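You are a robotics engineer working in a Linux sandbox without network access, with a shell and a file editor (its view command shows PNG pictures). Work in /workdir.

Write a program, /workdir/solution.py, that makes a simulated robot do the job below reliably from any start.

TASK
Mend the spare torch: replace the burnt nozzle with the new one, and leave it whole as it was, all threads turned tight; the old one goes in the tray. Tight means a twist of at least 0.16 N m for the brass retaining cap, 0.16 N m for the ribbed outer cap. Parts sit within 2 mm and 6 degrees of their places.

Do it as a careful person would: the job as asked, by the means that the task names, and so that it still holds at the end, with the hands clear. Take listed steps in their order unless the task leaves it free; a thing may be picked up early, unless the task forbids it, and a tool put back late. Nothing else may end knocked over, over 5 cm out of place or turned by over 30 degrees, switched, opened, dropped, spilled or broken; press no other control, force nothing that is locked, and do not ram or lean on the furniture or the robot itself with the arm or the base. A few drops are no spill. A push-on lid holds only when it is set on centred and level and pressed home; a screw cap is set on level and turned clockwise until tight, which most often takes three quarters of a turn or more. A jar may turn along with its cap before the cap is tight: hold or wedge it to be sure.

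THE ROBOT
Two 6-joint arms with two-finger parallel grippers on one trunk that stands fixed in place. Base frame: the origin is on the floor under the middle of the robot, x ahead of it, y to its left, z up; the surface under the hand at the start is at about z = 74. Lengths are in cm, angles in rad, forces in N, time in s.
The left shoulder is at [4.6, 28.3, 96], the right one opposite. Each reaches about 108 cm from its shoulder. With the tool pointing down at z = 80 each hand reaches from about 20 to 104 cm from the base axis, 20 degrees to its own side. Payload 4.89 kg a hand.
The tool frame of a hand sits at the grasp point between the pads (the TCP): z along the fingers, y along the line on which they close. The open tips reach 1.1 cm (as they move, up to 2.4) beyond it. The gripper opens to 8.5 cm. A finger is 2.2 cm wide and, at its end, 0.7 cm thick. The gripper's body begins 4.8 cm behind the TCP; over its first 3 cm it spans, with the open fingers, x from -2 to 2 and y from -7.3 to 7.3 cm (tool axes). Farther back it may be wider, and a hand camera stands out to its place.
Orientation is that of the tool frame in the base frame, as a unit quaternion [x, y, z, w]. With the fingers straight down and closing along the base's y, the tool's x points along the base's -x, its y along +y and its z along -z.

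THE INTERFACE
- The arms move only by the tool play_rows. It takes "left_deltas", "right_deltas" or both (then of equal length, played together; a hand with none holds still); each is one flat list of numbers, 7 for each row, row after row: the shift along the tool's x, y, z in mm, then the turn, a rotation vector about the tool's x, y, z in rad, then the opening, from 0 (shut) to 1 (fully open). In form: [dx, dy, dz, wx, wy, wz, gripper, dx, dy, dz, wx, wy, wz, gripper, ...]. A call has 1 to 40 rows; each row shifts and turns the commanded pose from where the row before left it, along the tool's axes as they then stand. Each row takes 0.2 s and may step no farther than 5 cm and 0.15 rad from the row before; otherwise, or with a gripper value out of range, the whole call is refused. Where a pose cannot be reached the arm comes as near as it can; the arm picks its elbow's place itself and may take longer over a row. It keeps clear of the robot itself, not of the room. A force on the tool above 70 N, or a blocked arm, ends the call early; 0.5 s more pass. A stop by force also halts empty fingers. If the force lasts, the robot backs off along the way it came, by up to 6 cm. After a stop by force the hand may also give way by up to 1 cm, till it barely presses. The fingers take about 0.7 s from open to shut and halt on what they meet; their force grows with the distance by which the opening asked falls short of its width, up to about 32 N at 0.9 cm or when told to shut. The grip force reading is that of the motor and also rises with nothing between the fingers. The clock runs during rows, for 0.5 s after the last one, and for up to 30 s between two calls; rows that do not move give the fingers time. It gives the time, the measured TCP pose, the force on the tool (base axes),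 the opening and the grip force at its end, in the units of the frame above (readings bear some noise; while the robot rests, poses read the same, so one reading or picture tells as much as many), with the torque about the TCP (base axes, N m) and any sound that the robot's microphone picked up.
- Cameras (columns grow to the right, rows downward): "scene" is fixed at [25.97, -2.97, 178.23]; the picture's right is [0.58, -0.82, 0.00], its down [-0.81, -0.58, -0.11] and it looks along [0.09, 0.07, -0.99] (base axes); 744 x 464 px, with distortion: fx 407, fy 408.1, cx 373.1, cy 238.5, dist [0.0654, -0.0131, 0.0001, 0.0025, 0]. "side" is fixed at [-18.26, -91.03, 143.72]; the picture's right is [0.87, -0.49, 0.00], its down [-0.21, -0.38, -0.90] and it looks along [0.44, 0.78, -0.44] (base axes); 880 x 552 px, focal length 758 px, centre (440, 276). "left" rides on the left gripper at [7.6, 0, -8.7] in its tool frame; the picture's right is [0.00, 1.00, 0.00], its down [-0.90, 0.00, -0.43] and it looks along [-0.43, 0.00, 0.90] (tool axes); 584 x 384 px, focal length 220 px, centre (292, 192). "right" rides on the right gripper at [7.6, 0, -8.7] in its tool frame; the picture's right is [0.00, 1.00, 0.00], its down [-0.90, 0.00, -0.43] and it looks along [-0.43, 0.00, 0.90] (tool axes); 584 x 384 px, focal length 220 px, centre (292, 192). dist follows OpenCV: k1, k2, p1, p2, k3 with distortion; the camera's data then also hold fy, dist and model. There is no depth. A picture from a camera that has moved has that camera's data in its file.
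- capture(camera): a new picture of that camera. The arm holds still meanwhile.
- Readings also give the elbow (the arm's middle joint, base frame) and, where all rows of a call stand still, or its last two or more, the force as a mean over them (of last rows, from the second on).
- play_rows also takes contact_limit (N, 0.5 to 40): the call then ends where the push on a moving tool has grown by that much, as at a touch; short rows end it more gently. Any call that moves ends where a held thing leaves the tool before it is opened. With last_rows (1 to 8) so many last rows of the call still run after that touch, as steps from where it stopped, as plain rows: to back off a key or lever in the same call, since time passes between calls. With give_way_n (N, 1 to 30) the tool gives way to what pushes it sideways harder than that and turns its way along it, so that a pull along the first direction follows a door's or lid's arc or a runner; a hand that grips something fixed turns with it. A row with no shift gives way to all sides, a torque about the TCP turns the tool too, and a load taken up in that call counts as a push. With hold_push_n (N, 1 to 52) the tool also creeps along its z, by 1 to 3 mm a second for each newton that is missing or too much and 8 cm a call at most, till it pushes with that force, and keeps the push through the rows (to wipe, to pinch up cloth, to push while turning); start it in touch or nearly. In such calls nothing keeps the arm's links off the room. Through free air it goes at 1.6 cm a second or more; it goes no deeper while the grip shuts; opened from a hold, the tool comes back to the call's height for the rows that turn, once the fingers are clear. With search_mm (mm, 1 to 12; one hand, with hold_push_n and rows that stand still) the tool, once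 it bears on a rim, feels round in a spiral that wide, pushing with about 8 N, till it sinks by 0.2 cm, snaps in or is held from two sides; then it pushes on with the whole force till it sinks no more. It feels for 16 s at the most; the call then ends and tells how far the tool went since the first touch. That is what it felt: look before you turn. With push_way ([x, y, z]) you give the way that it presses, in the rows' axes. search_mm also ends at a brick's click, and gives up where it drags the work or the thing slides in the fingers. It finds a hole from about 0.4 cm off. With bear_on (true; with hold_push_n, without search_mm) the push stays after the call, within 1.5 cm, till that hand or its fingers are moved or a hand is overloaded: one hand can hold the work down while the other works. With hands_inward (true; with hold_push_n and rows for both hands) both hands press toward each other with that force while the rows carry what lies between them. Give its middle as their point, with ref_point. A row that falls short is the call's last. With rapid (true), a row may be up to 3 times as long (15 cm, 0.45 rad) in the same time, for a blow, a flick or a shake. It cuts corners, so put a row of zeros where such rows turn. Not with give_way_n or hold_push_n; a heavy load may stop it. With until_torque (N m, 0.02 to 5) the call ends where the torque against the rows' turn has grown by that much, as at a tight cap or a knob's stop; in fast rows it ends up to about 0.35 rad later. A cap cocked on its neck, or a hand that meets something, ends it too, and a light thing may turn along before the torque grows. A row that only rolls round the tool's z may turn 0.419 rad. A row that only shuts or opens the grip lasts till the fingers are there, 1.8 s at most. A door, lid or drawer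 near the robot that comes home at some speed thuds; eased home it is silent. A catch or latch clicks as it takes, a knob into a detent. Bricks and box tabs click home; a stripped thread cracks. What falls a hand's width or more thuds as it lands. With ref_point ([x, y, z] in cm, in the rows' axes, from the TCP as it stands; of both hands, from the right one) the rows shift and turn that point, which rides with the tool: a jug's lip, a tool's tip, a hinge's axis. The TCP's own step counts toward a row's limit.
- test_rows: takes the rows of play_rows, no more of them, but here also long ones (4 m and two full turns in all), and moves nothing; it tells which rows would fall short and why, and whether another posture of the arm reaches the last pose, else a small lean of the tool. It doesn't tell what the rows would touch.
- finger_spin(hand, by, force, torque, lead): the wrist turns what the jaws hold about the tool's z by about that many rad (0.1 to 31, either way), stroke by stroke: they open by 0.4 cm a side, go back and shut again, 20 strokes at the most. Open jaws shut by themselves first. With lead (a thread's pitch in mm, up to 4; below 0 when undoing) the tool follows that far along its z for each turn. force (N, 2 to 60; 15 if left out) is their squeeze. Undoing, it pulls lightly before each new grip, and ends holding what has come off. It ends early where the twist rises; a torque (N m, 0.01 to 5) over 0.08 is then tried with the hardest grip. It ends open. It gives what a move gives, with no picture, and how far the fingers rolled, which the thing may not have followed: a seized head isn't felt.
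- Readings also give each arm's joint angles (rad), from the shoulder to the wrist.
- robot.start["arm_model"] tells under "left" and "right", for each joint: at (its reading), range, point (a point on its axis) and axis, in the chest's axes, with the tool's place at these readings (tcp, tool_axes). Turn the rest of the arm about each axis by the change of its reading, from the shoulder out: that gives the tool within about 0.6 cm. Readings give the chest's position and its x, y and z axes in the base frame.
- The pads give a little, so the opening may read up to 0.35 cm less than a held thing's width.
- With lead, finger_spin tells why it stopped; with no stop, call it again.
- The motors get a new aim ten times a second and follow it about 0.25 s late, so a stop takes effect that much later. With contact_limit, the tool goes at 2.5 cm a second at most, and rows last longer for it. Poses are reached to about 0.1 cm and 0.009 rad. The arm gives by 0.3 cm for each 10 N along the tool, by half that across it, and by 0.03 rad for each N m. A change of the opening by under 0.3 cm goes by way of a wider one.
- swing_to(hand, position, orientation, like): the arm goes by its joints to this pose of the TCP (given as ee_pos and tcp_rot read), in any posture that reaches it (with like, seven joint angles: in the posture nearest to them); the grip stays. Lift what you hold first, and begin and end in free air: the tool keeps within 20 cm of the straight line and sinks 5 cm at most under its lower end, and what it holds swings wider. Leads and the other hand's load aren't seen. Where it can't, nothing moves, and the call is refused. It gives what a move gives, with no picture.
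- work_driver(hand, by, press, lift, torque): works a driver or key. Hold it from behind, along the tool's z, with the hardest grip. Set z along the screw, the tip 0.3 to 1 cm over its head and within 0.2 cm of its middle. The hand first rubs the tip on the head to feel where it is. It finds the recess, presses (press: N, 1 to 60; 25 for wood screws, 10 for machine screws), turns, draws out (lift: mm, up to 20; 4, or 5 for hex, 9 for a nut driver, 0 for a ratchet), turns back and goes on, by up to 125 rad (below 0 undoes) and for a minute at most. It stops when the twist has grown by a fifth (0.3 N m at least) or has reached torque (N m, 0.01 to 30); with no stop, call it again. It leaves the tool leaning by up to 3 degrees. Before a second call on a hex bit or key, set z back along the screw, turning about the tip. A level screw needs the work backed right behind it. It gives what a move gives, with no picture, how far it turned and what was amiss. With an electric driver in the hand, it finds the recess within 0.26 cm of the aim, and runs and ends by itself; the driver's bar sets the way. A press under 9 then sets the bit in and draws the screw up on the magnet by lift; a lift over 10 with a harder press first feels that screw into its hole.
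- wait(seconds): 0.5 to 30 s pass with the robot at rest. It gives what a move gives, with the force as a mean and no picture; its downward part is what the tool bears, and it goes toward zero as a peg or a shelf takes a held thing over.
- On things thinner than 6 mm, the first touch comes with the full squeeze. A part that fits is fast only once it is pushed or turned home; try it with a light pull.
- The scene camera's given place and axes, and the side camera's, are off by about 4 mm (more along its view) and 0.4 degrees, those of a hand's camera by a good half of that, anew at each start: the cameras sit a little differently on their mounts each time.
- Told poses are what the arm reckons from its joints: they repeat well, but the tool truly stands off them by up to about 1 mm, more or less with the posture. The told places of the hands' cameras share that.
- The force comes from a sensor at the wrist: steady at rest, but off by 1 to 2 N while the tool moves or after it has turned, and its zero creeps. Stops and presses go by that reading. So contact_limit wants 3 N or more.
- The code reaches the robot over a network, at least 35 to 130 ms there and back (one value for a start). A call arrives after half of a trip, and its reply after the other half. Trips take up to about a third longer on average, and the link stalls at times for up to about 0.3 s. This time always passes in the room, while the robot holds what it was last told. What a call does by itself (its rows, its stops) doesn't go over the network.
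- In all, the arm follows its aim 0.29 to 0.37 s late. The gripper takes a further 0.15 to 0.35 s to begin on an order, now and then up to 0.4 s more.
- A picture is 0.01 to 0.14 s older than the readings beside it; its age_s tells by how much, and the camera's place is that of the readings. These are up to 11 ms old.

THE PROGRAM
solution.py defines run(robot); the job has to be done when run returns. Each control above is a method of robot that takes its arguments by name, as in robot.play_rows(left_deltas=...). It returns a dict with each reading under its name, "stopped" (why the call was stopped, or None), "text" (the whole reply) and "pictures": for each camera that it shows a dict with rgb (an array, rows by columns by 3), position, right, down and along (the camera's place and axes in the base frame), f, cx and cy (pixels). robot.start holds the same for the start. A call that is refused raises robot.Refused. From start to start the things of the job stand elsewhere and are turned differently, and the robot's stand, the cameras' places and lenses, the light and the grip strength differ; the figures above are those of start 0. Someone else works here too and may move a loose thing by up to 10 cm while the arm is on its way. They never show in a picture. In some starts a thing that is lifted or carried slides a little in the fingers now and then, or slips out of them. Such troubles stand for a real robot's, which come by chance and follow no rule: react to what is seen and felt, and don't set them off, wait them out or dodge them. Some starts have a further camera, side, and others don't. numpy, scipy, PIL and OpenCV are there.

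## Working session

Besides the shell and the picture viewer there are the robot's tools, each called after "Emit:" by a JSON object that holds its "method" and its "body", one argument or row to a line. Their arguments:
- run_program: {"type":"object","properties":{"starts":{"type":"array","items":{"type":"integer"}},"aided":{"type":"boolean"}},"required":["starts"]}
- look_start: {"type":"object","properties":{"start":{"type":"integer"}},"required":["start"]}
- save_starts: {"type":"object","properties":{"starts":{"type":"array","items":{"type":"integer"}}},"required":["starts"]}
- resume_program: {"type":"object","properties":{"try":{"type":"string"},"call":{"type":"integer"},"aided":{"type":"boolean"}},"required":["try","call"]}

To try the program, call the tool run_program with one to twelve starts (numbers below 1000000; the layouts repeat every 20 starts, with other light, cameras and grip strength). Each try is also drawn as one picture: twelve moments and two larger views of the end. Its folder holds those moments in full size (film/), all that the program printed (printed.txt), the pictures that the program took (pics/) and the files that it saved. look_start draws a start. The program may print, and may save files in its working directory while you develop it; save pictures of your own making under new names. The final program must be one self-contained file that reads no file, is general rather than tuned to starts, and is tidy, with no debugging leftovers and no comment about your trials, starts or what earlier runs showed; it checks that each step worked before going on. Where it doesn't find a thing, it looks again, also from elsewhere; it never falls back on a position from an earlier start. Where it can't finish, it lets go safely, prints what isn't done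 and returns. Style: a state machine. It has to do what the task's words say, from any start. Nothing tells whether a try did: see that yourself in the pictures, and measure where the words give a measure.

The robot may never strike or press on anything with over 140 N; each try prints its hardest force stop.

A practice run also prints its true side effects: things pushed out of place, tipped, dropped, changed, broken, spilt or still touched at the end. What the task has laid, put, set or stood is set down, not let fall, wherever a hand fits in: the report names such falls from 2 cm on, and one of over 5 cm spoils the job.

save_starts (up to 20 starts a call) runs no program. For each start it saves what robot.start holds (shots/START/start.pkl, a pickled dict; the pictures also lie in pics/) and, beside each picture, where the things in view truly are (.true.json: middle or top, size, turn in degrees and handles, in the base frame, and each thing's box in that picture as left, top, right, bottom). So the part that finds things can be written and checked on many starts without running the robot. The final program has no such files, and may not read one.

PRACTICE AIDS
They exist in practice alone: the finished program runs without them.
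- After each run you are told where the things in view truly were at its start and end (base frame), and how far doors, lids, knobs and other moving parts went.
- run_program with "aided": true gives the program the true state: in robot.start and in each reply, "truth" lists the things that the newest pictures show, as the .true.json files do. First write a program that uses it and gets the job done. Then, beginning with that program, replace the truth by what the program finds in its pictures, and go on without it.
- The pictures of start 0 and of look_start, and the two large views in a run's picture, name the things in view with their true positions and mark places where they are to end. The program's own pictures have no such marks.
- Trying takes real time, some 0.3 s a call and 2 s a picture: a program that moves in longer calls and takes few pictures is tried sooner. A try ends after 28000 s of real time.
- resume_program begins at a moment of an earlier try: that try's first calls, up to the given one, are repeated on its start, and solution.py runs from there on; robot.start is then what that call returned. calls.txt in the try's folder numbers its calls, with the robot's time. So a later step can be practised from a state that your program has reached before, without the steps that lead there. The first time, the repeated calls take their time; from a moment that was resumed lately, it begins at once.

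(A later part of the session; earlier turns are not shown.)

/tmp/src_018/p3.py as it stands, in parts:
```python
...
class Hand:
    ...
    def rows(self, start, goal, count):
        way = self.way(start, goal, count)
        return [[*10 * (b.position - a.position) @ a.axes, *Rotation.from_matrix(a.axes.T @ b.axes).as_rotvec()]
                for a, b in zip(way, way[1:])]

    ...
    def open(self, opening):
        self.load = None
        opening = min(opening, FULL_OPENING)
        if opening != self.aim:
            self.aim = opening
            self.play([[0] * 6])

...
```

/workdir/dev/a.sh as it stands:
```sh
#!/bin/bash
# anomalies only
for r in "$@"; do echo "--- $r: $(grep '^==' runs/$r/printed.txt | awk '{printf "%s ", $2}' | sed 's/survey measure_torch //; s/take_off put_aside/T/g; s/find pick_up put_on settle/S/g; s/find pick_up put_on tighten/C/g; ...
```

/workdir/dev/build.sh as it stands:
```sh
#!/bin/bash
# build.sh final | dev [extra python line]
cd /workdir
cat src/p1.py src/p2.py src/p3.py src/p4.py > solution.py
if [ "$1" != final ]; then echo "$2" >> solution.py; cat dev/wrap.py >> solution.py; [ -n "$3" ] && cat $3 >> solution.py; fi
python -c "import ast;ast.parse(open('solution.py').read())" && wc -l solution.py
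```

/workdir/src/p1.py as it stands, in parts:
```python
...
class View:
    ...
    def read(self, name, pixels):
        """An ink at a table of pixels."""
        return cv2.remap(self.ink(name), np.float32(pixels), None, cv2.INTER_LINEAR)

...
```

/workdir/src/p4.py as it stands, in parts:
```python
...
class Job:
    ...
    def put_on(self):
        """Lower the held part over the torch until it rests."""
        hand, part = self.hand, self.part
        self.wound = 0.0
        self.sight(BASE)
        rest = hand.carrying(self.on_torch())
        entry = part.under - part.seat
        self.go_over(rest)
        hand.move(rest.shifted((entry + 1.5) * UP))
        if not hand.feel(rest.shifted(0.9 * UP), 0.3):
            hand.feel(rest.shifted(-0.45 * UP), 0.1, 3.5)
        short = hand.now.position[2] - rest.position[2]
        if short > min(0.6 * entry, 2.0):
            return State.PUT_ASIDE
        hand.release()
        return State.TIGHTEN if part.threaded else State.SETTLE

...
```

Emit:
{"method": "run_program", "body": {
  "starts": [24,21,22,4],
  "aided": true
}}

```text
start 24: the program ran to its end; ended at 685 s after 416 calls; force stops 0; side effects: none; picture: runs/019_start24/film.png
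truly, at the start (base frame, cm): new nozzle middle [41.3, 11.0, 76.1], turned 148.0 degrees; torch shield middle [48.0, -10.0, 86.9], turned -90.0 degrees; ribbed outer cap middle [48.0, -10.0, 83.9], turned -90.0 degrees; tip tray top [42.1, -28.6, 74.4], turned -65.0 degrees; torch leaflet middle [71.8, -11.4, 87.3], turned -74.0 degrees; tray middle [42.1, -28.6, 75.4], turned -65.0 degrees; nozzle peg board middle [42.3, 11.3, 75.0], turned -86.0 degrees; spare torch head middle [48.0, -10.0, 79.6], turned -90.0 degrees
truly, at the end (base frame, cm): new nozzle middle [48.0, -10.0, 85.8], turned -41.0 degrees; torch shield middle [48.0, -10.0, 86.9], turned -86.0 degrees; ribbed outer cap middle [48.0, -10.0, 83.9], turned 38.0 degrees; burnt nozzle middle [42.1, -28.7, 76.0], turned -103.0 degrees; tip tray top [42.1, -28.6, 74.4], turned -65.0 degrees; tray middle [42.1, -28.6, 75.4], turned -65.0 degrees; black rest button middle [62.4, -58.8, 76.3], turned -90.0 degrees; spare torch head middle [48.0, -10.0, 79.6], turned -90.0 degrees; brass locating pin middle [62.4, -64.2, 77.0], turned -90.0 degrees; blue heel post middle [67.8, -58.8, 76.7], turned -90.0 degrees; black rest button middle [62.4, -69.6, 76.3], turned -90.0 degrees; black rest button middle [67.8, -64.2, 76.3], turned -90.0 degrees

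start 21: the program ran to its end; ended at 775 s after 486 calls; force stops 0; side effects: none; picture: runs/019_start21/film.png
truly, at the start (base frame, cm): new nozzle middle [42.2, 13.1, 75.0], turned -146.0 degrees; torch shield middle [43.0, 0.0, 86.9], turned -90.0 degrees; ribbed outer cap middle [43.0, 0.0, 83.9], turned -90.0 degrees; tip tray top [45.5, -26.3, 74.4], turned -109.0 degrees; nozzle peg board middle [43.0, 23.0, 75.0], turned -67.0 degrees; tray middle [45.5, -26.3, 75.4], turned -109.0 degrees; spare torch head middle [43.0, 0.0, 79.6], turned -90.0 degrees; torch leaflet middle [67.9, -6.5, 87.3], turned -92.0 degrees; black rest button middle [57.4, -48.8, 76.3], turned -90.0 degrees; blue heel post middle [62.8, -48.8, 76.7], turned -90.0 degrees
truly, at the end (base frame, cm): new nozzle middle [43.0, 0.1, 85.8], turned 61.0 degrees; torch shield middle [43.0, 0.0, 86.9], turned -106.0 degrees; ribbed outer cap middle [43.0, 0.0, 83.9], turned -42.0 degrees; burnt nozzle middle [45.6, -26.1, 76.0], turned -105.0 degrees; tip tray top [45.5, -26.3, 74.4], turned -109.0 degrees; tray middle [45.5, -26.3, 75.4], turned -109.0 degrees; black rest button middle [57.4, -48.8, 76.3], turned -90.0 degrees; brass locating pin middle [57.4, -54.2, 77.0], turned -90.0 degrees; blue heel post middle [62.8, -48.8, 76.7], turned -90.0 degrees; black rest button middle [62.8, -54.2, 76.3], turned -90.0 degrees; black rest button middle [57.4, -59.6, 76.3], turned -90.0 degrees; post rack middle [65.5, -54.2, 74.9], turned -90.0 degrees; brass locating pin middle [62.8, -59.6, 77.0], turned -90.0 degrees; blue heel post middle [68.2, -54.2, 76.7], turned -90.0 degrees; red guide post middle [73.6, -48.8, 78.3], turned -90.0 degrees; blue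 heel post middle [68.2, -59.6, 76.7], turned -90.0 degrees

start 22: the program ran to its end; ended at 729 s after 440 calls; force stops 0; side effects: none; picture: runs/019_start22/film.png
truly, at the start (base frame, cm): new nozzle middle [44.8, 8.3, 75.6], turned -55.0 degrees; torch shield middle [38.0, -5.0, 86.9], turned -90.0 degrees; ribbed outer cap middle [38.0, -5.0, 83.9], turned -90.0 degrees; tip tray top [40.5, -25.3, 74.4], turned -82.0 degrees; torch leaflet middle [65.4, 1.4, 87.3], turned -77.0 degrees; tray middle [40.5, -25.3, 75.4], turned -82.0 degrees; nozzle peg board middle [37.1, 12.9, 75.0], turned -91.0 degrees; spare torch head middle [38.0, -5.0, 79.6], turned -90.0 degrees; black rest button middle [52.4, -53.8, 76.3], turned -90.0 degrees; blue heel post middle [57.8, -53.8, 76.7], turned -90.0 degrees
truly, at the end (base frame, cm): new nozzle middle [38.0, -5.0, 85.8], turned -71.0 degrees; torch shield middle [38.0, -5.0, 86.9], turned 92.0 degrees; ribbed outer cap middle [38.0, -5.0, 83.9], turned -48.0 degrees; burnt nozzle middle [40.6, -25.4, 76.0], turned -100.0 degrees; tip tray top [40.5, -25.3, 74.4], turned -82.0 degrees; tray middle [40.5, -25.3, 75.4], turned -82.0 degrees; black rest button middle [52.4, -53.8, 76.3], turned -90.0 degrees; blue heel post middle [57.8, -53.8, 76.7], turned -90.0 degrees; brass locating pin middle [52.4, -59.2, 77.0], turned -90.0 degrees; black rest button middle [57.8, -59.2, 76.3], turned -90.0 degrees; spare torch head middle [38.0, -5.0, 79.6], turned -90.0 degrees; black rest button middle [52.4, -64.6, 76.3], turned -90.0 degrees; post rack middle [60.5, -59.2, 74.9], turned -90.0 degrees; blue heel post middle [63.2, -59.2, 76.7], turned -90.0 degrees; brass locating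 pin middle [57.8, -64.6, 77.0], turned -90.0 degrees; red guide post middle [68.6, -53.8, 78.3], turned -90.0 degrees

start 4: the program ran to its end; ended at 717 s after 478 calls; force stops 0; side effects: none; picture: runs/019_start4/film.png
truly, at the start (base frame, cm): new nozzle middle [41.3, 11.0, 76.1], turned 148.0 degrees; torch shield middle [48.0, -10.0, 86.9], turned -90.0 degrees; ribbed outer cap middle [48.0, -10.0, 83.9], turned -90.0 degrees; tip tray top [42.1, -28.6, 74.4], turned -65.0 degrees; nozzle peg board middle [42.3, 11.3, 75.0], turned -86.0 degrees; torch leaflet middle [71.8, -11.4, 87.3], turned -74.0 degrees; tray middle [42.1, -28.6, 75.4], turned -65.0 degrees; black rest button middle [62.4, -58.8, 76.3], turned -90.0 degrees; spare torch head middle [48.0, -10.0, 79.6], turned -90.0 degrees; blue heel post middle [67.8, -58.8, 76.7], turned -90.0 degrees
truly, at the end (base frame, cm): new nozzle middle [48.0, -10.0, 85.8], turned -40.0 degrees; torch shield middle [48.0, -10.0, 86.9], turned -85.0 degrees; ribbed outer cap middle [48.0, -10.0, 83.9], turned 101.0 degrees; burnt nozzle middle [42.2, -28.6, 76.0], turned -102.0 degrees; tip tray top [42.1, -28.6, 74.4], turned -65.0 degrees; tray middle [42.1, -28.6, 75.4], turned -65.0 degrees; black rest button middle [62.4, -58.8, 76.3], turned -90.0 degrees; spare torch head middle [48.0, -10.0, 79.6], turned -90.0 degrees; brass locating pin middle [62.4, -64.2, 77.0], turned -90.0 degrees; blue heel post middle [67.8, -58.8, 76.7], turned -90.0 degrees; black rest button middle [62.4, -69.6, 76.3], turned -90.0 degrees; black rest button middle [67.8, -64.2, 76.3], turned -90.0 degrees
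```

```bash
cd /workdir && dev/a.sh 019_start{24,21,22,4}; for r in 019_start{24,21,22,4}; do echo "#### $r"; grep -B4 "is not in the fingers" runs/$r/printed.txt | sed 's/ \+/ /g' | cut -c1-250; done; grep -h -A6 "== settle" runs/019*/printed.txt | grep look_again | sed 's/ \+/ /g' | cut -c1-140
```

```text
--- 019_start24: find stand_up find T put_aside recover find stand_up find T T B S C S C find 
 !! moved new nozzle [52.7, 21.6, 75.9] -> [51.9, 21.5, 75.6] tilt 0
The ribbed outer cap is not in the fingers as it should be.
 !! moved ribbed outer cap [43.5, 1.6, 77.9] -> [41.3, 2.3, 77.2] tilt 0
 !! moved new nozzle [48.0, -10.1, 86.3] -> [48.0, -10.0, 85.8] tilt 0
 !! moved brass retaining cap [47.9, -10.0, 85.2] -> [48.0, -10.0, 84.6] tilt 0
The brass retaining cap took 2.99  0.30 N m.
 !! moved torch shield [48.1, -10.1, 87.3] -> [48.0, -10.0, 86.9] tilt 0
 !! moved ribbed outer cap [48.1, -10.1, 84.8] -> [48.0, -10.0, 84.3] tilt 0
The ribbed outer cap took 2.98  0.28 N m.
   tips -0.11 -0.03 -0.00 
--- 019_start21: find stand_up find T T T B find pick_up recover find stand_up find stand_up S C find pick_up recover S C find 
 !! moved new nozzle [44.8, 12.4, 76.0] -> [45.8, 13.0, 75.6] tilt 0
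The new nozzle is not in the fingers as it should be.
 !! moved new nozzle [43.6, 12.0, 75.9] -> [44.1, 12.3, 75.6] tilt 0
 !! moved brass retaining cap [43.0, 0.1, 85.2] -> [43.0, 0.0, 84.6] tilt 0
The brass retaining cap took 2.98  0.25 N m.
The torch shield is not in the fingers as it should be.
 !! moved torch shield [43.0, 0.2, 87.3] -> [43.0, 0.0, 86.9] tilt 0
 !! moved ribbed outer cap [43.2, 0.1, 84.9] -> [43.0, 0.0, 84.3] tilt 0
The ribbed outer cap took 2.98  0.27 N m.
   tips -0.40 -0.02 0.01 
--- 019_start22: find T T T B S C find pick_up recover S settle C find 
The brass retaining cap took 2.99  0.25 N m.
The torch shield is not in the fingers as it should be.
 !! moved ribbed outer cap [38.1, -5.1, 84.8] -> [38.0, -5.0, 84.3] tilt 0
The ribbed outer cap took 2.99  0.26 N m.
   tips 0.02 -0.01 0.30 -0.00 
--- 019_start4: find stand_up find take_off recover probe_torch T recover find T take_off recover probe_torch T B S C S C find 
 !! moved new nozzle [52.4, 21.6, 75.9] -> [51.8, 21.6, 75.6] tilt 0
The ribbed outer cap is not in the fingers as it should be.
The ribbed outer cap is not in the fingers as it should be.
The brass retaining cap is not in the fingers as it should be.
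The brass retaining cap took 2.97  0.26 N m.
 !! moved torch shield [48.0, -10.0, 87.2] -> [48.0, -10.0, 86.9] tilt 0
 !! moved ribbed outer cap [48.1, -10.2, 85.8] -> [48.0, -10.0, 84.3] tilt 0
The ribbed outer cap took 2.97  0.26 N m.
   tips -0.10 -0.02 0.01 
#### 019_start24
 find_slab tray n=1 None False
 find_slab peg board n=1 None False
== put_aside [ribbed outer cap] t=175.3 call 105
 .107 t176.4 n8 p[59.23 23.57 93.95] b[ 0. -0.] q7 0.00 op 0.0 F[-0.7 -1.5 -1.7] Mz -0.03 part [58.3 15.2 76.6] t90 inhand [ 0.11 -8.42 16.9 ] STOP row 1 (left hand): the held thing left the tool; the commanded p [('stopped in row 1 (left hand)', 'th
The ribbed outer cap is not in the fingers as it should be.
#### 019_start21
 .212 t332.8 n7 {'con': 5.0} p[45.94 13.11 79.4 ] b[ 0. -0.] q7 0.00 op 3.67 F[-0.2 -0.5 0. ] Mz 0.0 part [45.8 13. 75.6] t0 
 .213 t335.1 n8 {'con': 5.0} p[45.93 13.09 76.64] b[-0. -0.] q7 0.01 op 3.67 F[-0.4 0.6 0.4] Mz -0.01 part [45.8 13. 75.6] t0 
 .214 t336.4 n1 p[45.93 13.1 76.64] b[-0. 0.] q7 -0.01 op 2.35 F[0.2 0.3 0.1] Mz 0.01 part [45.9 13.1 75.6] t0 
 .215 t338.8 n8 p[45.91 13.13 93.73] b[-0. 0.] q7 -0.01 op 0.0 F[-0.4 0.4 -0.3] Mz 0.0 part [43.3 8.4 75. ] t110 inhand [ 0.88 -5.32 17.66] STOP row 8 (left hand): the held thing left the tool; the commanded p [('heard', 'thud'), ('stopped in row 8 (
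The new nozzle is not in the fingers as it should be.
--
 .377 t603.7 n7 {'con': 5.0} p[54.47 29.76 79.29] b[-0. -0.] q7 0.00 op 4.62 F[-0.2 -0.1 -0.7] Mz 0.0 part [54.4 29.6 75.1] t0 
 .378 t605.8 n7 {'con': 5.0} p[54.45 29.77 76.51] b[ 0. -0.] q7 -0.01 op 4.62 F[-0.2 0.3 0.2] Mz 0.0 part [54.4 29.6 75.1] t0 
 .379 t608.0 n1 p[54.45 29.77 76.52] b[ 0. -0.] q7 -0.01 op 3.26 F[-0.1 0.3 0.5] Mz 0.01 part [54.4 29.8 75.2] t0 
 .380 t610.0 n8 p[54.57 29.83 90.58] b[-0. -0.] q7 -0.01 op 0.0 F[ 0.6 0.6 -0.5] Mz 0.0 part [54.5 27.4 75.1] t0 inhand [ 0.18 -2.46 14.07] STOP row 8 (left hand): the held thing left the tool; the commanded p [('stopped in row 8 (left hand)', 'the h
The torch shield is not in the fingers as it should be.
#### 019_start22
 .289 t477.4 n7 {'con': 5.0} p[ 35.59 -15.98 79.2 ] b[0. 0.] q7 2.20 op 4.59 F[ 0. -0.1 -0.1] Mz 0.0 part [ 35.6 -15.8 75.1] t0 
 .290 t479.6 n7 {'con': 5.0} p[ 35.64 -16.02 76.49] b[0. 0.] q7 2.20 op 4.59 F[-0.1 0.2 -0.5] Mz -0.01 part [ 35.6 -15.8 75.1] t0 
 .291 t481.1 n1 p[ 35.63 -16.02 76.49] b[0. 0.] q7 2.20 op 3.27 F[-0.2 0.1 0. ] Mz -0.01 part [ 35.7 -15.9 75.2] t0 
 .292 t483.2 n8 p[ 35.58 -15.96 91.05] b[0. 0.] q7 2.20 op 0.0 F[ 0.5 -0.5 -1. ] Mz 0.01 part [ 37.7 -16. 75.1] t0 inhand [-0.51 -2.12 14.54] STOP row 8 (left hand): the held thing left the tool; the commanded p [('stopped in row 8 (left hand)', 'the
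The torch shield is not in the fingers as it should be.
#### 019_start4
 .97 t149.1 n1 p[ 48.11 -10. 84.67] b[0. 0.01] q7 -2.80 op 5.12 F[4.3 4. 1.7] Mz -0.01 part [ 48. -10. 84.3] t0 
 .98 t152.5 n14 {'unt': 0.7} p[ 48.04 -10.08 84.73] b[-0. 0.] q7 2.81 op 5.12 F[10.3 8.6 0.4] Mz -0.27 part [ 48. -10. 84.3] t0 inhand [-0.02 -0.01 -0.01] 
 .99 t154.5 n7 {'con': 8.0} p[ 47.97 -10.12 85.67] b[0. 0.] q7 2.80 op 5.12 F[ 0.5 0.1 -1.5] Mz -0.03 part [ 47.9 -10.1 85.3] t0 inhand [ 0.01 0.05 -0.07] 
 .100 t156.6 n8 p[ 48.05 -10.09 91.21] b[0.01 0. ] q7 2.80 op 0.0 F[ 0. -0.2 -0.2] Mz 0.01 part [ 48. -10. 84.3] t0 inhand [-0.04 -0.07 6.47] STOP row 8 (left hand): the held thing left the tool; the commanded p [('stopped in row 8 (left hand)', 'the
The ribbed outer cap is not in the fingers as it should be.
--
 .129 t203.1 n8 p[ 47.91 -10.03 91.96] b[0.01 0. ] q7 0.00 op 5.15 F[-0.4 -0.2 -1. ] Mz -0.03 part [ 47.9 -10. 91.6] t1 inhand [ 0.03 0.02 -0.08] 
 .130 t204.1 n2 p[ 47.94 -10.04 94.01] b[0.01 0. ] q7 0.00 op 5.15 F[ 0.2 0. -1.1] Mz 0.0 part [ 47.9 -10. 93.6] t1 inhand [ 0.06 0.01 -0.03] 
== put_aside [ribbed outer cap] t=204.1 call 130
 .132 t207.7 n10 p[59.51 23.65 94.04] b[-0. -0.] q7 0.00 op 0.0 F[ 1.5 1. -0.2] Mz -0.05 part [59.2 24.4 77.2] t0 inhand [ 0.38 0.72 16.4 ] STOP row 10 (left hand): the held thing left the tool; the commanded [('heard', 'thud'), ('stopped in row 10 (
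The ribbed outer cap is not in the fingers as it should be.
--
 .191 t299.1 n1 p[48.07 -9.99 84.81] b[-0. -0.] q7 -2.80 op 3.89 F[2.7 2.7 0.9] Mz 0.02 part [ 48. -10. 84.5] t0 
 .192 t302.5 n14 {'unt': 0.7} p[ 48.03 -10.04 84.86] b[ 0. -0.] q7 2.80 op 3.89 F[11.2 7.7 -0.4] Mz -0.28 part [ 48. -10. 84.6] t0 inhand [ 0.02 0. -0.09] 
 .193 t304.5 n7 {'con': 8.0} p[ 47.99 -10.07 85.83] b[ 0. -0.] q7 2.80 op 3.89 F[ 0.4 0.1 -2. ] Mz -0.01 part [ 47.9 -10.1 85.5] t0 inhand [ 0.05 0.09 -0.02] 
 .194 t306.3 n6 p[ 48. -10.15 90.35] b[-0. 0.] q7 2.80 op 0.0 F[0. 0.3 0. ] Mz 0.01 part [ 48. -10. 84.6] t0 inhand [-0.07 -0.07 5.4 ] 
The brass retaining cap is not in the fingers as it should be.
 look_again [43.1 0.2 85.77] tilt 0 head 0 match 0.95 shift [0.04 0.07 0. ] | true [43. 0.1 85.8] t0
 look_again [43.04 0.17 86.85] tilt 0 head 0 match 0.92 shift [-0.04 0.02 0. ] | true [43. 0. 86.9] t0
 look_again [37.99 -5.15 85.74] tilt 0 head 0 match 0.95 shift [-0.02 -0.05 0. ] | true [37.9 -5. 85.8] t0
 look_again [38.13 -5.22 86.82] tilt 0 head 0 match 0.91 shift [ 0.12 -0.13 0. ] | true [38.2 -5.2 87.1] t9
 look_again [38.03 -5.07 86.82] tilt 0 head 0 match 0.91 shift [0.02 0.04 0. ] | true [38. -5. 86.9] t0
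 look_again [ 47.93 -10.2 85.78] tilt 0 head 0 match 0.95 shift [-0.03 -0.09 0. ] | true [ 48. -10. 85.8] t0
 look_again [ 47.9 -10.12 86.86] tilt 0 head 0 match 0.91 shift [-0.05 -0.02 0. ] | true [ 48. -10. 86.9] t0
 look_again [ 48. -10.17 85.78] tilt 0 head 0 match 0.95 shift [-0.02 -0.06 0. ] | true [ 48. -10.1 85.8] t0
 look_again [ 47.98 -10.05 86.86] tilt 0 head 0 match 0.93 shift [-0. 0.06 0. ] | true [ 48. -10. 86.9] t0
```

```bash
cd /workdir && cat > dev/seat.py <<'E'
import sys,re,glob,numpy as np
np.set_printoptions(precision=2,suppress=True)
rest={'new nozzle':85.8,'brass retaining cap':84.55,'torch shield':86.9,'ribbed outer cap':84.3}
def vec(l,k):
    m=re.search(k+r' ?\[([^\]]*)\]',l); return np.array(m.group(1).split(),float) if m else None
n=0
for r in sorted(x for a in sys.argv[1:] for x in glob.glob(f'runs/{a}*')):
    L=open(r+'/printed.txt').read().split('\n')
    for i,l in enumerate(L):
        if l.startswith('== put_on'):
            name=re.search(r'\[(.*)\]',l).group(1); j=i+1; rows=[]
            while j<len(L) and not L[j].startswith('=='):
                if ' op ' in L[j]: rows.append(L[j])
                j+=1
            if j==len(L) or not re.match('== (settle|tighten)',L[j]): continue
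            con=[k for k,x in enumerate(rows) if "'con'" in x]; a,b,c=rows[con[0]-1],rows[con[-1]],rows[-1]
            p,q=vec(b,'part'),vec(c,'part'); n+=1
            if p is None or q is None: continue
            if p[2]-rest[name]>0.2: print(r[5:],name[:6],'short %.1f'%(p[2]-rest[name]),'dF',vec(b,'F')-vec(a,'F'),'slid',q-p,re.search(r'\] (t\d+)',c).group(1))
print(n)
E
python dev/seat.py 019 016
```

```text
016_start0 ribbed short 0.4 dF [-0.4 -0.6  0.1] slid [ 0.   0.1 -0.4] t0
016_start1 brass  short 0.7 dF [ 0.8 -0.7 -0.4] slid [ 0.   0.1 -0.7] t0
016_start1 ribbed short 0.5 dF [-0.1  1.5 -0.1] slid [ 0.   0.1 -0.5] t0
016_start14 brass  short 0.5 dF [-1.2  0.7 -0.4] slid [-0.1 -0.1 -0.5] t0
016_start14 torch  short 0.4 dF [0.  0.6 1.6] slid [-0.1  0.  -0.4] t0
016_start3 torch  short 0.4 dF [-0.3  0.3 -0.3] slid [-0.1  0.  -0.4] t0
016_start5 ribbed short 0.5 dF [ 0.1 -0.1  0.9] slid [-0.1  0.1 -0.5] t0
016_start6 ribbed short 0.4 dF [0.  0.7 0.4] slid [-0.1  0.  -0.4] t0
016_start8 brass  short 0.7 dF [ 0.3  0.8 -0.6] slid [ 0.1  0.1 -0.6] t0
016_start8 torch  short 0.4 dF [0.7 0.4 0.8] slid [ 0.   0.1 -0.4] t0
016_start8 ribbed short 0.5 dF [0.1 1.  1. ] slid [ 0.   0.1 -0.5] t0
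016_start9 brass  short 0.7 dF [ 0.7 -0.2 -0.6] slid [ 0.   0.1 -0.6] t0
016_start9 torch  short 0.4 dF [-0.2  0.9  0.9] slid [ 0.   0.1 -0.4] t0
019_start21 brass  short 0.7 dF [1.1 0.4 1.1] slid [ 0.  -0.1 -0.6] t0
019_start21 torch  short 0.4 dF [-0.1  0.1 -1.4] slid [ 0.  -0.2 -0.4] t0
019_start21 ribbed short 0.6 dF [-0.5 -0.3  1. ] slid [-0.2 -0.1 -0.6] t0
019_start22 torch  short 0.3 dF [ -4.6 -12.3  -4. ] slid [ 0.  -0.1 -0.1] t9
019_start22 ribbed short 0.5 dF [-0.9 -3.2 -0.5] slid [-0.1  0.1 -0.5] t0
019_start24 new no short 0.5 dF [0.2 1.4 1.1] slid [ 0.   0.1 -0.5] t0
019_start24 brass  short 0.7 dF [2.1 0.6 0.4] slid [ 0.1  0.  -0.6] t0
019_start24 torch  short 0.4 dF [-0.5  2.   1.4] slid [-0.1  0.1 -0.4] t0
019_start24 ribbed short 0.5 dF [-0.8  2.1  0.4] slid [-0.1  0.1 -0.5] t0
019_start4 torch  short 0.3 dF [ 0.3  0.3 -0.4] slid [ 0.   0.  -0.3] t0
019_start4 ribbed short 1.5 dF [1.4 1.1 0.9] slid [-0.1  0.2 -1.5] t0
60
```

```bash
cd /workdir && sed -i 's/if short > min(0.6 \* entry, 2.0):/if short > min(0.6 * entry, 1.8):/' src/p4.py && dev/build.sh dev "CHAOS_P=0.6; CHAOS_SEED=1" dev/chaos.py
```

```text
1514 solution.py
```

Emit:
{"method": "run_program", "body": {
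  "starts": [100,102,105,107,108,110,112,113,115,117,118,119],
  "aided": true
}}

```text
start 100: the program ran to its end; ended at 311 s after 203 calls; force stops 0; side effects: tip cup on the floor; picture: runs/020_start100/film.png
truly, at the start (base frame, cm): new nozzle middle [37.8, 30.8, 75.6], turned -99.0 degrees; torch shield middle [38.0, 0.0, 86.9], turned -90.0 degrees; ribbed outer cap middle [38.0, 0.0, 83.9], turned -90.0 degrees; tip tray top [37.5, -20.9, 74.4], turned -106.0 degrees; torch leaflet middle [65.7, 5.8, 87.3], turned -78.0 degrees; tray middle [37.5, -20.9, 75.4], turned -106.0 degrees; spare torch head middle [38.0, 0.0, 79.6], turned -90.0 degrees; nozzle peg board middle [37.0, 20.6, 75.0], turned -98.0 degrees
truly, at the end (base frame, cm): new nozzle middle [37.8, 30.8, 75.6], turned -99.0 degrees; torch shield middle [38.0, 0.0, 86.9], turned -90.0 degrees; brass retaining cap middle [38.0, 0.0, 84.1], turned -90.0 degrees; ribbed outer cap middle [18.2, -72.5, 2.6], turned -109.0 degrees; tip tray top [37.5, -20.9, 74.4], turned -106.0 degrees

start 102: the program ran to its end; ended at 724 s after 521 calls; force stops 0; side effects: none; picture: runs/020_start102/film.png
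truly, at the start (base frame, cm): new nozzle middle [44.8, 8.3, 75.6], turned -55.0 degrees; torch shield middle [38.0, -5.0, 86.9], turned -90.0 degrees; ribbed outer cap middle [38.0, -5.0, 83.9], turned -90.0 degrees; tip tray top [40.5, -25.3, 74.4], turned -82.0 degrees; blue heel post middle [57.8, -53.8, 76.7], turned -90.0 degrees; black rest button middle [52.4, -53.8, 76.3], turned -90.0 degrees; torch leaflet middle [65.4, 1.4, 87.3], turned -77.0 degrees; red guide post middle [68.6, -53.8, 78.3], turned -90.0 degrees; brass locating pin middle [52.4, -59.2, 77.0], turned -90.0 degrees; black rest button middle [57.8, -59.2, 76.3], turned -90.0 degrees; blue heel post middle [63.2, -59.2, 76.7], turned -90.0 degrees; post rack middle [60.5, -59.2, 74.9], turned -90.0 degrees; brass locating pin middle [57.8, -64.6, 77.0], turned -90.0 degrees; black rest button middle [52.4, -64.6, 76.3], turned -90.0 degrees; blue heel post middle [63.2, -64.6, 76.7], turned -90.0 degrees; red guide post middle [68.6, -64.6, 78.3], turned -90.0 degrees
truly, at the end (base frame, cm): new nozzle middle [38.0, -4.9, 85.8], turned -144.0 degrees; torch shield middle [48.7, 35.5, 75.1], turned -34.0 degrees; brass retaining cap middle [26.8, -11.1, 76.0], turned -124.0 degrees; ribbed outer cap middle [39.6, 24.6, 77.2], turned 43.0 degrees; burnt nozzle middle [40.7, -25.2, 76.0], turned -100.0 degrees; tip tray top [40.5, -25.4, 74.4], turned -82.0 degrees; tray middle [40.5, -25.4, 75.4], turned -82.0 degrees; spare torch head middle [38.0, -5.0, 79.6], turned -90.0 degrees; nozzle peg board middle [37.1, 13.2, 75.0], turned -92.0 degrees

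start 105: the program ran to its end; ended at 1032 s after 657 calls; force stops 0; side effects: none; picture: runs/020_start105/film.png
truly, at the start (base frame, cm): new nozzle middle [33.5, 12.6, 75.6], turned -145.0 degrees; torch shield middle [43.0, 0.0, 86.9], turned -90.0 degrees; ribbed outer cap middle [43.0, 0.0, 83.9], turned -90.0 degrees; tip tray top [36.2, -21.0, 74.4], turned -108.0 degrees; torch leaflet middle [62.8, 1.1, 87.3], turned -93.0 degrees; nozzle peg board middle [42.0, 21.1, 75.0], turned -92.0 degrees; spare torch head middle [43.0, 0.0, 79.6], turned -90.0 degrees; blue heel post middle [62.8, -48.8, 76.7], turned -90.0 degrees; black rest button middle [57.4, -48.8, 76.3], turned -90.0 degrees; red guide post middle [73.6, -48.8, 78.3], turned -90.0 degrees; black rest button middle [62.8, -54.2, 76.3], turned -90.0 degrees; brass locating pin middle [57.4, -54.2, 77.0], turned -90.0 degrees; blue heel post middle [68.2, -54.2, 76.7], turned -90.0 degrees; post rack middle [65.5, -54.2, 74.9], turned -90.0 degrees; brass locating pin middle [62.8, -59.6, 77.0], turned -90.0 degrees; black rest button middle [57.4, -59.6, 76.3], turned -90.0 degrees
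truly, at the end (base frame, cm): new nozzle middle [43.0, 0.1, 85.8], turned -19.0 degrees; torch shield middle [43.0, 0.0, 86.9], turned -138.0 degrees; ribbed outer cap middle [43.0, 0.0, 83.9], turned 23.0 degrees; burnt nozzle middle [36.3, -21.4, 76.0], turned -108.0 degrees; tip tray top [36.1, -21.3, 74.4], turned -108.0 degrees; tray middle [36.1, -21.3, 75.4], turned -108.0 degrees; black rest button middle [57.4, -48.8, 76.3], turned -90.0 degrees; brass locating pin middle [57.4, -54.2, 77.0], turned -90.0 degrees; spare torch head middle [43.0, 0.0, 79.6], turned -90.0 degrees; blue heel post middle [62.8, -48.8, 76.7], turned -90.0 degrees; black rest button middle [57.4, -59.6, 76.3], turned -90.0 degrees; black rest button middle [62.8, -54.2, 76.3], turned -90.0 degrees

start 107: the program ran to its end; ended at 535 s after 356 calls; force stops 0; side effects: none; picture: runs/020_start107/film.png
truly, at the start (base frame, cm): new nozzle middle [36.1, 31.5, 75.6], turned -147.0 degrees; torch shield middle [38.0, 0.0, 86.9], turned -90.0 degrees; ribbed outer cap middle [38.0, 0.0, 83.9], turned -90.0 degrees; tip tray top [43.1, -21.1, 74.4], turned -78.0 degrees; torch leaflet middle [66.5, -8.8, 87.3], turned -84.0 degrees; tray middle [43.1, -21.1, 75.4], turned -78.0 degrees; spare torch head middle [38.0, 0.0, 79.6], turned -90.0 degrees; nozzle peg board middle [37.2, 16.6, 75.0], turned -87.0 degrees
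truly, at the end (base frame, cm): new nozzle middle [36.1, 31.5, 75.6], turned -147.0 degrees; torch shield middle [33.7, -11.6, 75.2], turned 102.0 degrees; brass retaining cap middle [38.0, 0.0, 84.1], turned -90.0 degrees; ribbed outer cap middle [48.8, 25.3, 77.2], turned -23.0 degrees; burnt nozzle middle [38.0, 0.0, 85.8], turned -90.0 degrees; tip tray top [43.1, -21.2, 74.4], turned -78.0 degrees; tray middle [43.1, -21.2, 75.4], turned -78.0 degrees; spare torch head middle [38.0, 0.0, 79.6], turned -90.0 degrees; black rest button middle [52.4, -48.8, 76.3], turned -90.0 degrees; torch leaflet middle [66.5, -8.8, 87.3], turned -84.0 degrees; blue heel post middle [57.8, -48.8, 76.7], turned -90.0 degrees; brass locating pin middle [52.4, -54.2, 77.0], turned -90.0 degrees

start 108: the program ran to its end; ended at 952 s after 622 calls; force stops 0; side effects: tip cup was dropped, not set down; tip cap was dropped, not set down; picture: runs/020_start108/film.png
truly, at the start (base frame, cm): new nozzle middle [46.0, 29.8, 75.6], turned 94.0 degrees; torch shield middle [43.0, 0.0, 86.9], turned -90.0 degrees; ribbed outer cap middle [43.0, 0.0, 83.9], turned -90.0 degrees; tip tray top [39.1, -25.7, 74.4], turned -114.0 degrees; torch leaflet middle [68.5, -2.3, 87.3], turned -91.0 degrees; tray middle [39.1, -25.7, 75.4], turned -114.0 degrees; spare torch head middle [43.0, 0.0, 79.6], turned -90.0 degrees
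truly, at the end (base frame, cm): new nozzle middle [42.9, 0.0, 85.8], turned 66.0 degrees; torch shield middle [43.0, 0.1, 86.9], turned -37.0 degrees; ribbed outer cap middle [43.0, 0.0, 83.9], turned 85.0 degrees; burnt nozzle middle [39.1, -25.8, 76.0], turned -105.0 degrees; tip tray top [39.1, -25.8, 74.4], turned -114.0 degrees; tray middle [39.1, -25.8, 75.4], turned -114.0 degrees; black rest button middle [57.4, -48.8, 76.3], turned -90.0 degrees; brass locating pin middle [57.4, -54.2, 77.0], turned -90.0 degrees; blue heel post middle [62.8, -48.8, 76.7], turned -90.0 degrees; black rest button middle [57.4, -59.6, 76.3], turned -90.0 degrees; black rest button middle [62.8, -54.2, 76.3], turned -90.0 degrees; brass locating pin middle [62.8, -59.6, 77.0], turned -90.0 degrees; post rack middle [65.5, -54.2, 74.9], turned -90.0 degrees; blue heel post middle [68.2, -54.2, 76.7], turned -90.0 degrees; spare torch head middle [43.0, 0.0, 79.6], turned -90.0 degrees; red guide post middle [73.6, -48.8, 78.3], turned -90.0 degrees

start 110: the program ran to its end; ended at 1087 s after 717 calls; force stops 0; side effects: none; picture: runs/020_start110/film.png
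truly, at the start (base frame, cm): new nozzle middle [48.3, 5.1, 75.6], turned 155.0 degrees; torch shield middle [48.0, -5.0, 86.9], turned -90.0 degrees; ribbed outer cap middle [48.0, -5.0, 83.9], turned -90.0 degrees; tip tray top [43.8, -29.6, 74.4], turned -74.0 degrees; tray middle [43.8, -29.6, 75.4], turned -74.0 degrees; black rest button middle [62.4, -53.8, 76.3], turned -90.0 degrees; blue heel post middle [67.8, -53.8, 76.7], turned -90.0 degrees; torch leaflet middle [70.6, -4.6, 87.3], turned -83.0 degrees; brass locating pin middle [62.4, -59.2, 77.0], turned -90.0 degrees; spare torch head middle [48.0, -5.0, 79.6], turned -90.0 degrees; black rest button middle [67.8, -59.2, 76.3], turned -90.0 degrees; red guide post middle [78.6, -53.8, 78.3], turned -90.0 degrees; nozzle peg board middle [44.6, 14.3, 75.0], turned -103.0 degrees; blue heel post middle [73.2, -59.2, 76.7], turned -90.0 degrees; post rack middle [70.5, -59.2, 74.9], turned -90.0 degrees; black rest button middle [62.4, -64.6, 76.3], turned -90.0 degrees
truly, at the end (base frame, cm): new nozzle middle [48.0, -5.1, 85.8], turned -178.0 degrees; torch shield middle [48.0, -5.0, 86.9], turned 158.0 degrees; ribbed outer cap middle [48.0, -5.0, 83.9], turned -18.0 degrees; burnt nozzle middle [43.7, -30.1, 76.0], turned 119.0 degrees; tip tray top [43.7, -29.9, 74.4], turned -75.0 degrees; tray middle [43.7, -29.9, 75.4], turned -75.0 degrees; black rest button middle [62.4, -53.8, 76.3], turned -90.0 degrees; brass locating pin middle [62.4, -59.2, 77.0], turned -90.0 degrees; blue heel post middle [67.8, -53.8, 76.7], turned -90.0 degrees; black rest button middle [62.4, -64.6, 76.3], turned -90.0 degrees; black rest button middle [67.8, -59.2, 76.3], turned -90.0 degrees; spare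 torch head middle [48.0, -5.0, 79.6], turned -90.0 degrees; post rack middle [70.5, -59.2, 74.9], turned -90.0 degrees; brass locating pin middle [67.8, -64.6, 77.0], turned -90.0 degrees; blue heel post middle [73.2, -59.2, 76.7], turned -90.0 degrees

start 112: the program ran to its end; ended at 1135 s after 697 calls; force stops 0; side effects: none; picture: runs/020_start112/film.png
truly, at the start (base frame, cm): new nozzle middle [52.2, 18.3, 75.6], turned -54.0 degrees; torch shield middle [43.0, 10.0, 86.9], turned -90.0 degrees; ribbed outer cap middle [43.0, 10.0, 83.9], turned -90.0 degrees; tip tray top [41.7, -14.1, 74.4], turned -63.0 degrees; nozzle peg board middle [46.1, 33.3, 75.0], turned -112.0 degrees; torch leaflet middle [71.5, 6.5, 87.3], turned -84.0 degrees; tray middle [41.7, -14.1, 75.4], turned -63.0 degrees
truly, at the end (base frame, cm): new nozzle middle [43.0, 10.1, 85.8], turned 167.0 degrees; torch shield middle [43.0, 10.1, 86.9], turned -129.0 degrees; ribbed outer cap middle [43.0, 10.0, 83.9], turned 64.0 degrees; burnt nozzle middle [41.6, -13.9, 76.0], turned 54.0 degrees; tip tray top [41.7, -14.1, 74.4], turned -63.0 degrees; tray middle [41.7, -14.1, 75.4], turned -63.0 degrees; black rest button middle [57.4, -38.8, 76.3], turned -90.0 degrees; brass locating pin middle [57.4, -44.2, 77.0], turned -90.0 degrees; blue heel post middle [62.8, -38.8, 76.7], turned -90.0 degrees; black rest button middle [62.8, -44.2, 76.3], turned -90.0 degrees; black rest button middle [57.4, -49.6, 76.3], turned -90.0 degrees; post rack middle [65.5, -44.2, 74.9], turned -90.0 degrees; brass locating pin middle [62.8, -49.6, 77.0], turned -90.0 degrees; blue heel post middle [68.2, -44.2, 76.7], turned -90.0 degrees; spare torch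 head middle [43.0, 10.0, 79.6], turned -90.0 degrees; red guide post middle [73.6, -38.8, 78.3], turned -90.0 degrees

start 113: the program ran to its end; ended at 994 s after 624 calls; force stops 0; side effects: none; picture: runs/020_start113/film.png
truly, at the start (base frame, cm): new nozzle middle [27.5, 20.0, 75.6], turned 91.0 degrees; torch shield middle [38.0, 0.0, 86.9], turned -90.0 degrees; ribbed outer cap middle [38.0, 0.0, 83.9], turned -90.0 degrees; tip tray top [38.4, -20.7, 74.4], turned -97.0 degrees; torch leaflet middle [64.3, -8.8, 87.3], turned -78.0 degrees; nozzle peg board middle [38.7, 22.4, 75.0], turned -114.0 degrees; tray middle [38.4, -20.7, 75.4], turned -97.0 degrees; spare torch head middle [38.0, 0.0, 79.6], turned -90.0 degrees
truly, at the end (base frame, cm): new nozzle middle [38.0, -0.1, 85.8], turned 111.0 degrees; torch shield middle [38.0, -0.1, 86.9], turned 155.0 degrees; ribbed outer cap middle [38.0, 0.0, 83.9], turned 131.0 degrees; burnt nozzle middle [38.3, -20.9, 76.0], turned -78.0 degrees; tip tray top [38.4, -20.8, 74.4], turned -96.0 degrees; tray middle [38.4, -20.8, 75.4], turned -96.0 degrees; black rest button middle [52.4, -48.8, 76.3], turned -90.0 degrees; brass locating pin middle [52.4, -54.2, 77.0], turned -90.0 degrees; blue heel post middle [57.8, -48.8, 76.7], turned -90.0 degrees; black rest button middle [57.8, -54.2, 76.3], turned -90.0 degrees; spare torch head middle [38.0, 0.0, 79.6], turned -90.0 degrees; black rest button middle [52.4, -59.6, 76.3], turned -90.0 degrees; torch leaflet middle [64.5, -8.7, 87.3], turned -79.0 degrees; post rack middle [60.5, -54.2, 74.9], turned -90.0 degrees; brass locating pin middle [57.8, -59.6, 77.0], turned -90.0 degrees; blue heel post middle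 [63.2, -54.2, 76.7], turned -90.0 degrees

start 115: the program ran to its end; ended at 1154 s after 720 calls; force stops 0; side effects: none; picture: runs/020_start115/film.png
truly, at the start (base frame, cm): new nozzle middle [52.8, 12.1, 75.6], turned -54.0 degrees; torch shield middle [43.0, 5.0, 86.9], turned -90.0 degrees; ribbed outer cap middle [43.0, 5.0, 83.9], turned -90.0 degrees; tip tray top [37.0, -16.0, 74.4], turned -55.0 degrees; torch leaflet middle [67.0, 11.6, 87.3], turned -87.0 degrees; blue heel post middle [62.8, -43.8, 76.7], turned -90.0 degrees; red guide post middle [73.6, -43.8, 78.3], turned -90.0 degrees; black rest button middle [57.4, -43.8, 76.3], turned -90.0 degrees; black rest button middle [62.8, -49.2, 76.3], turned -90.0 degrees; brass locating pin middle [57.4, -49.2, 77.0], turned -90.0 degrees; blue heel post middle [68.2, -49.2, 76.7], turned -90.0 degrees; tray middle [37.0, -16.0, 75.4], turned -55.0 degrees
truly, at the end (base frame, cm): new nozzle middle [43.1, 5.1, 85.8], turned -64.0 degrees; torch shield middle [43.1, 5.1, 86.9], turned 17.0 degrees; ribbed outer cap middle [43.1, 5.0, 83.9], turned 178.0 degrees; burnt nozzle middle [37.1, -15.8, 76.0], turned 56.0 degrees; tip tray top [37.0, -16.0, 74.4], turned -55.0 degrees; tray middle [37.0, -16.0, 75.4], turned -55.0 degrees; black rest button middle [57.4, -43.8, 76.3], turned -90.0 degrees; brass locating pin middle [57.4, -49.2, 77.0], turned -90.0 degrees; blue heel post middle [62.8, -43.8, 76.7], turned -90.0 degrees; spare torch head middle [43.1, 5.0, 79.6], turned -88.0 degrees; black rest button middle [57.4, -54.6, 76.3], turned -90.0 degrees; black rest button middle [62.8, -49.2, 76.3], turned -90.0 degrees; post rack middle [65.5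, -49.2, 74.9], turned -90.0 degrees

start 117: the program ran to its end; ended at 837 s after 547 calls; force stops 0; side effects: none; picture: runs/020_start117/film.png
truly, at the start (base frame, cm): new nozzle middle [46.6, 29.6, 75.6], turned -41.0 degrees; torch shield middle [43.0, 0.0, 86.9], turned -90.0 degrees; ribbed outer cap middle [43.0, 0.0, 83.9], turned -90.0 degrees; tip tray top [37.5, -26.8, 74.4], turned -120.0 degrees; torch leaflet middle [62.4, 5.9, 87.3], turned -88.0 degrees; nozzle peg board middle [36.7, 14.6, 75.0], turned -80.0 degrees; spare torch head middle [43.0, 0.0, 79.6], turned -90.0 degrees; tray middle [37.5, -26.8, 75.4], turned -120.0 degrees
truly, at the end (base frame, cm): new nozzle middle [42.9, 0.0, 85.8], turned -137.0 degrees; torch shield middle [-179.6, 196.5, 1.6], turned -48.0 degrees; brass retaining cap middle [43.0, 0.0, 84.1], turned -49.0 degrees; ribbed outer cap middle [38.5, -12.9, 77.2], turned -59.0 degrees; burnt nozzle middle [37.6, -26.9, 76.0], turned -100.0 degrees; tip tray top [37.5, -26.8, 74.4], turned -120.0 degrees; nozzle peg board middle [36.7, 14.6, 75.0], turned -80.0 degrees

start 118: the program ran to its end; ended at 302 s after 195 calls; force stops 0; side effects: none; picture: runs/020_start118/film.png
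truly, at the start (base frame, cm): new nozzle middle [40.7, 20.5, 75.6], turned 60.0 degrees; torch shield middle [43.0, 5.0, 86.9], turned -90.0 degrees; ribbed outer cap middle [43.0, 5.0, 83.9], turned -90.0 degrees; tip tray top [45.0, -9.4, 74.4], turned -95.0 degrees; torch leaflet middle [64.5, 3.2, 87.3], turned -91.0 degrees; nozzle peg board middle [40.9, 28.7, 75.0], turned -94.0 degrees; tray middle [45.0, -9.4, 75.4], turned -95.0 degrees; black rest button middle [57.4, -43.8, 76.3], turned -90.0 degrees; blue heel post middle [62.8, -43.8, 76.7], turned -90.0 degrees; spare torch head middle [43.0, 5.0, 79.6], turned -90.0 degrees; red guide post middle [73.6, -43.8, 78.3], turned -90.0 degrees
truly, at the end (base frame, cm): new nozzle middle [40.7, 20.5, 75.6], turned 60.0 degrees; torch shield middle [43.0, 5.0, 86.9], turned -90.0 degrees; brass retaining cap middle [43.0, 5.0, 84.1], turned -90.0 degrees; ribbed outer cap middle [72.3, -37.7, 76.5], turned -13.0 degrees; tip tray top [45.0, -9.4, 74.4], turned -95.0 degrees

start 119: the program ran to its end; ended at 1069 s after 658 calls; force stops 0; side effects: none; picture: runs/020_start119/film.png
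truly, at the start (base frame, cm): new nozzle middle [42.2, 19.0, 75.6], turned 70.0 degrees; torch shield middle [38.0, -10.0, 86.9], turned -90.0 degrees; ribbed outer cap middle [38.0, -10.0, 83.9], turned -90.0 degrees; tip tray top [34.6, -28.7, 74.4], turned -61.0 degrees; torch leaflet middle [58.1, -18.4, 87.3], turned -91.0 degrees; nozzle peg board middle [34.6, 4.8, 75.0], turned -105.0 degrees; red guide post middle [68.6, -58.8, 78.3], turned -90.0 degrees; blue heel post middle [57.8, -58.8, 76.7], turned -90.0 degrees; spare torch head middle [38.0, -10.0, 79.6], turned -90.0 degrees; black rest button middle [52.4, -58.8, 76.3], turned -90.0 degrees
truly, at the end (base frame, cm): new nozzle middle [38.0, -9.9, 85.8], turned 29.0 degrees; torch shield middle [38.0, -9.9, 86.9], turned -90.0 degrees; ribbed outer cap middle [38.0, -10.0, 83.9], turned -113.0 degrees; burnt nozzle middle [34.7, -28.5, 76.0], turned 104.0 degrees; tip tray top [34.6, -28.7, 74.4], turned -61.0 degrees; tray middle [34.6, -28.7, 75.4], turned -61.0 degrees; black rest button middle [52.4, -58.8, 76.3], turned -90.0 degrees; spare torch head middle [38.0, -10.0, 79.6], turned -89.0 degrees; torch leaflet middle [59.1, -18.7, 87.3], turned -93.0 degrees; brass locating pin middle [52.4, -64.2, 77.0], turned -90.0 degrees; blue heel post middle [57.8, -58.8, 76.7], turned -90.0 degrees; black rest button middle [57.8, -64.2, 76.3], turned -90.0 degrees; black rest button middle [52.4, -69.6, 76.3], turned -90.0 degrees; post rack middle [60.5, -64.2, 74.9], turned -90.0 degrees
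```

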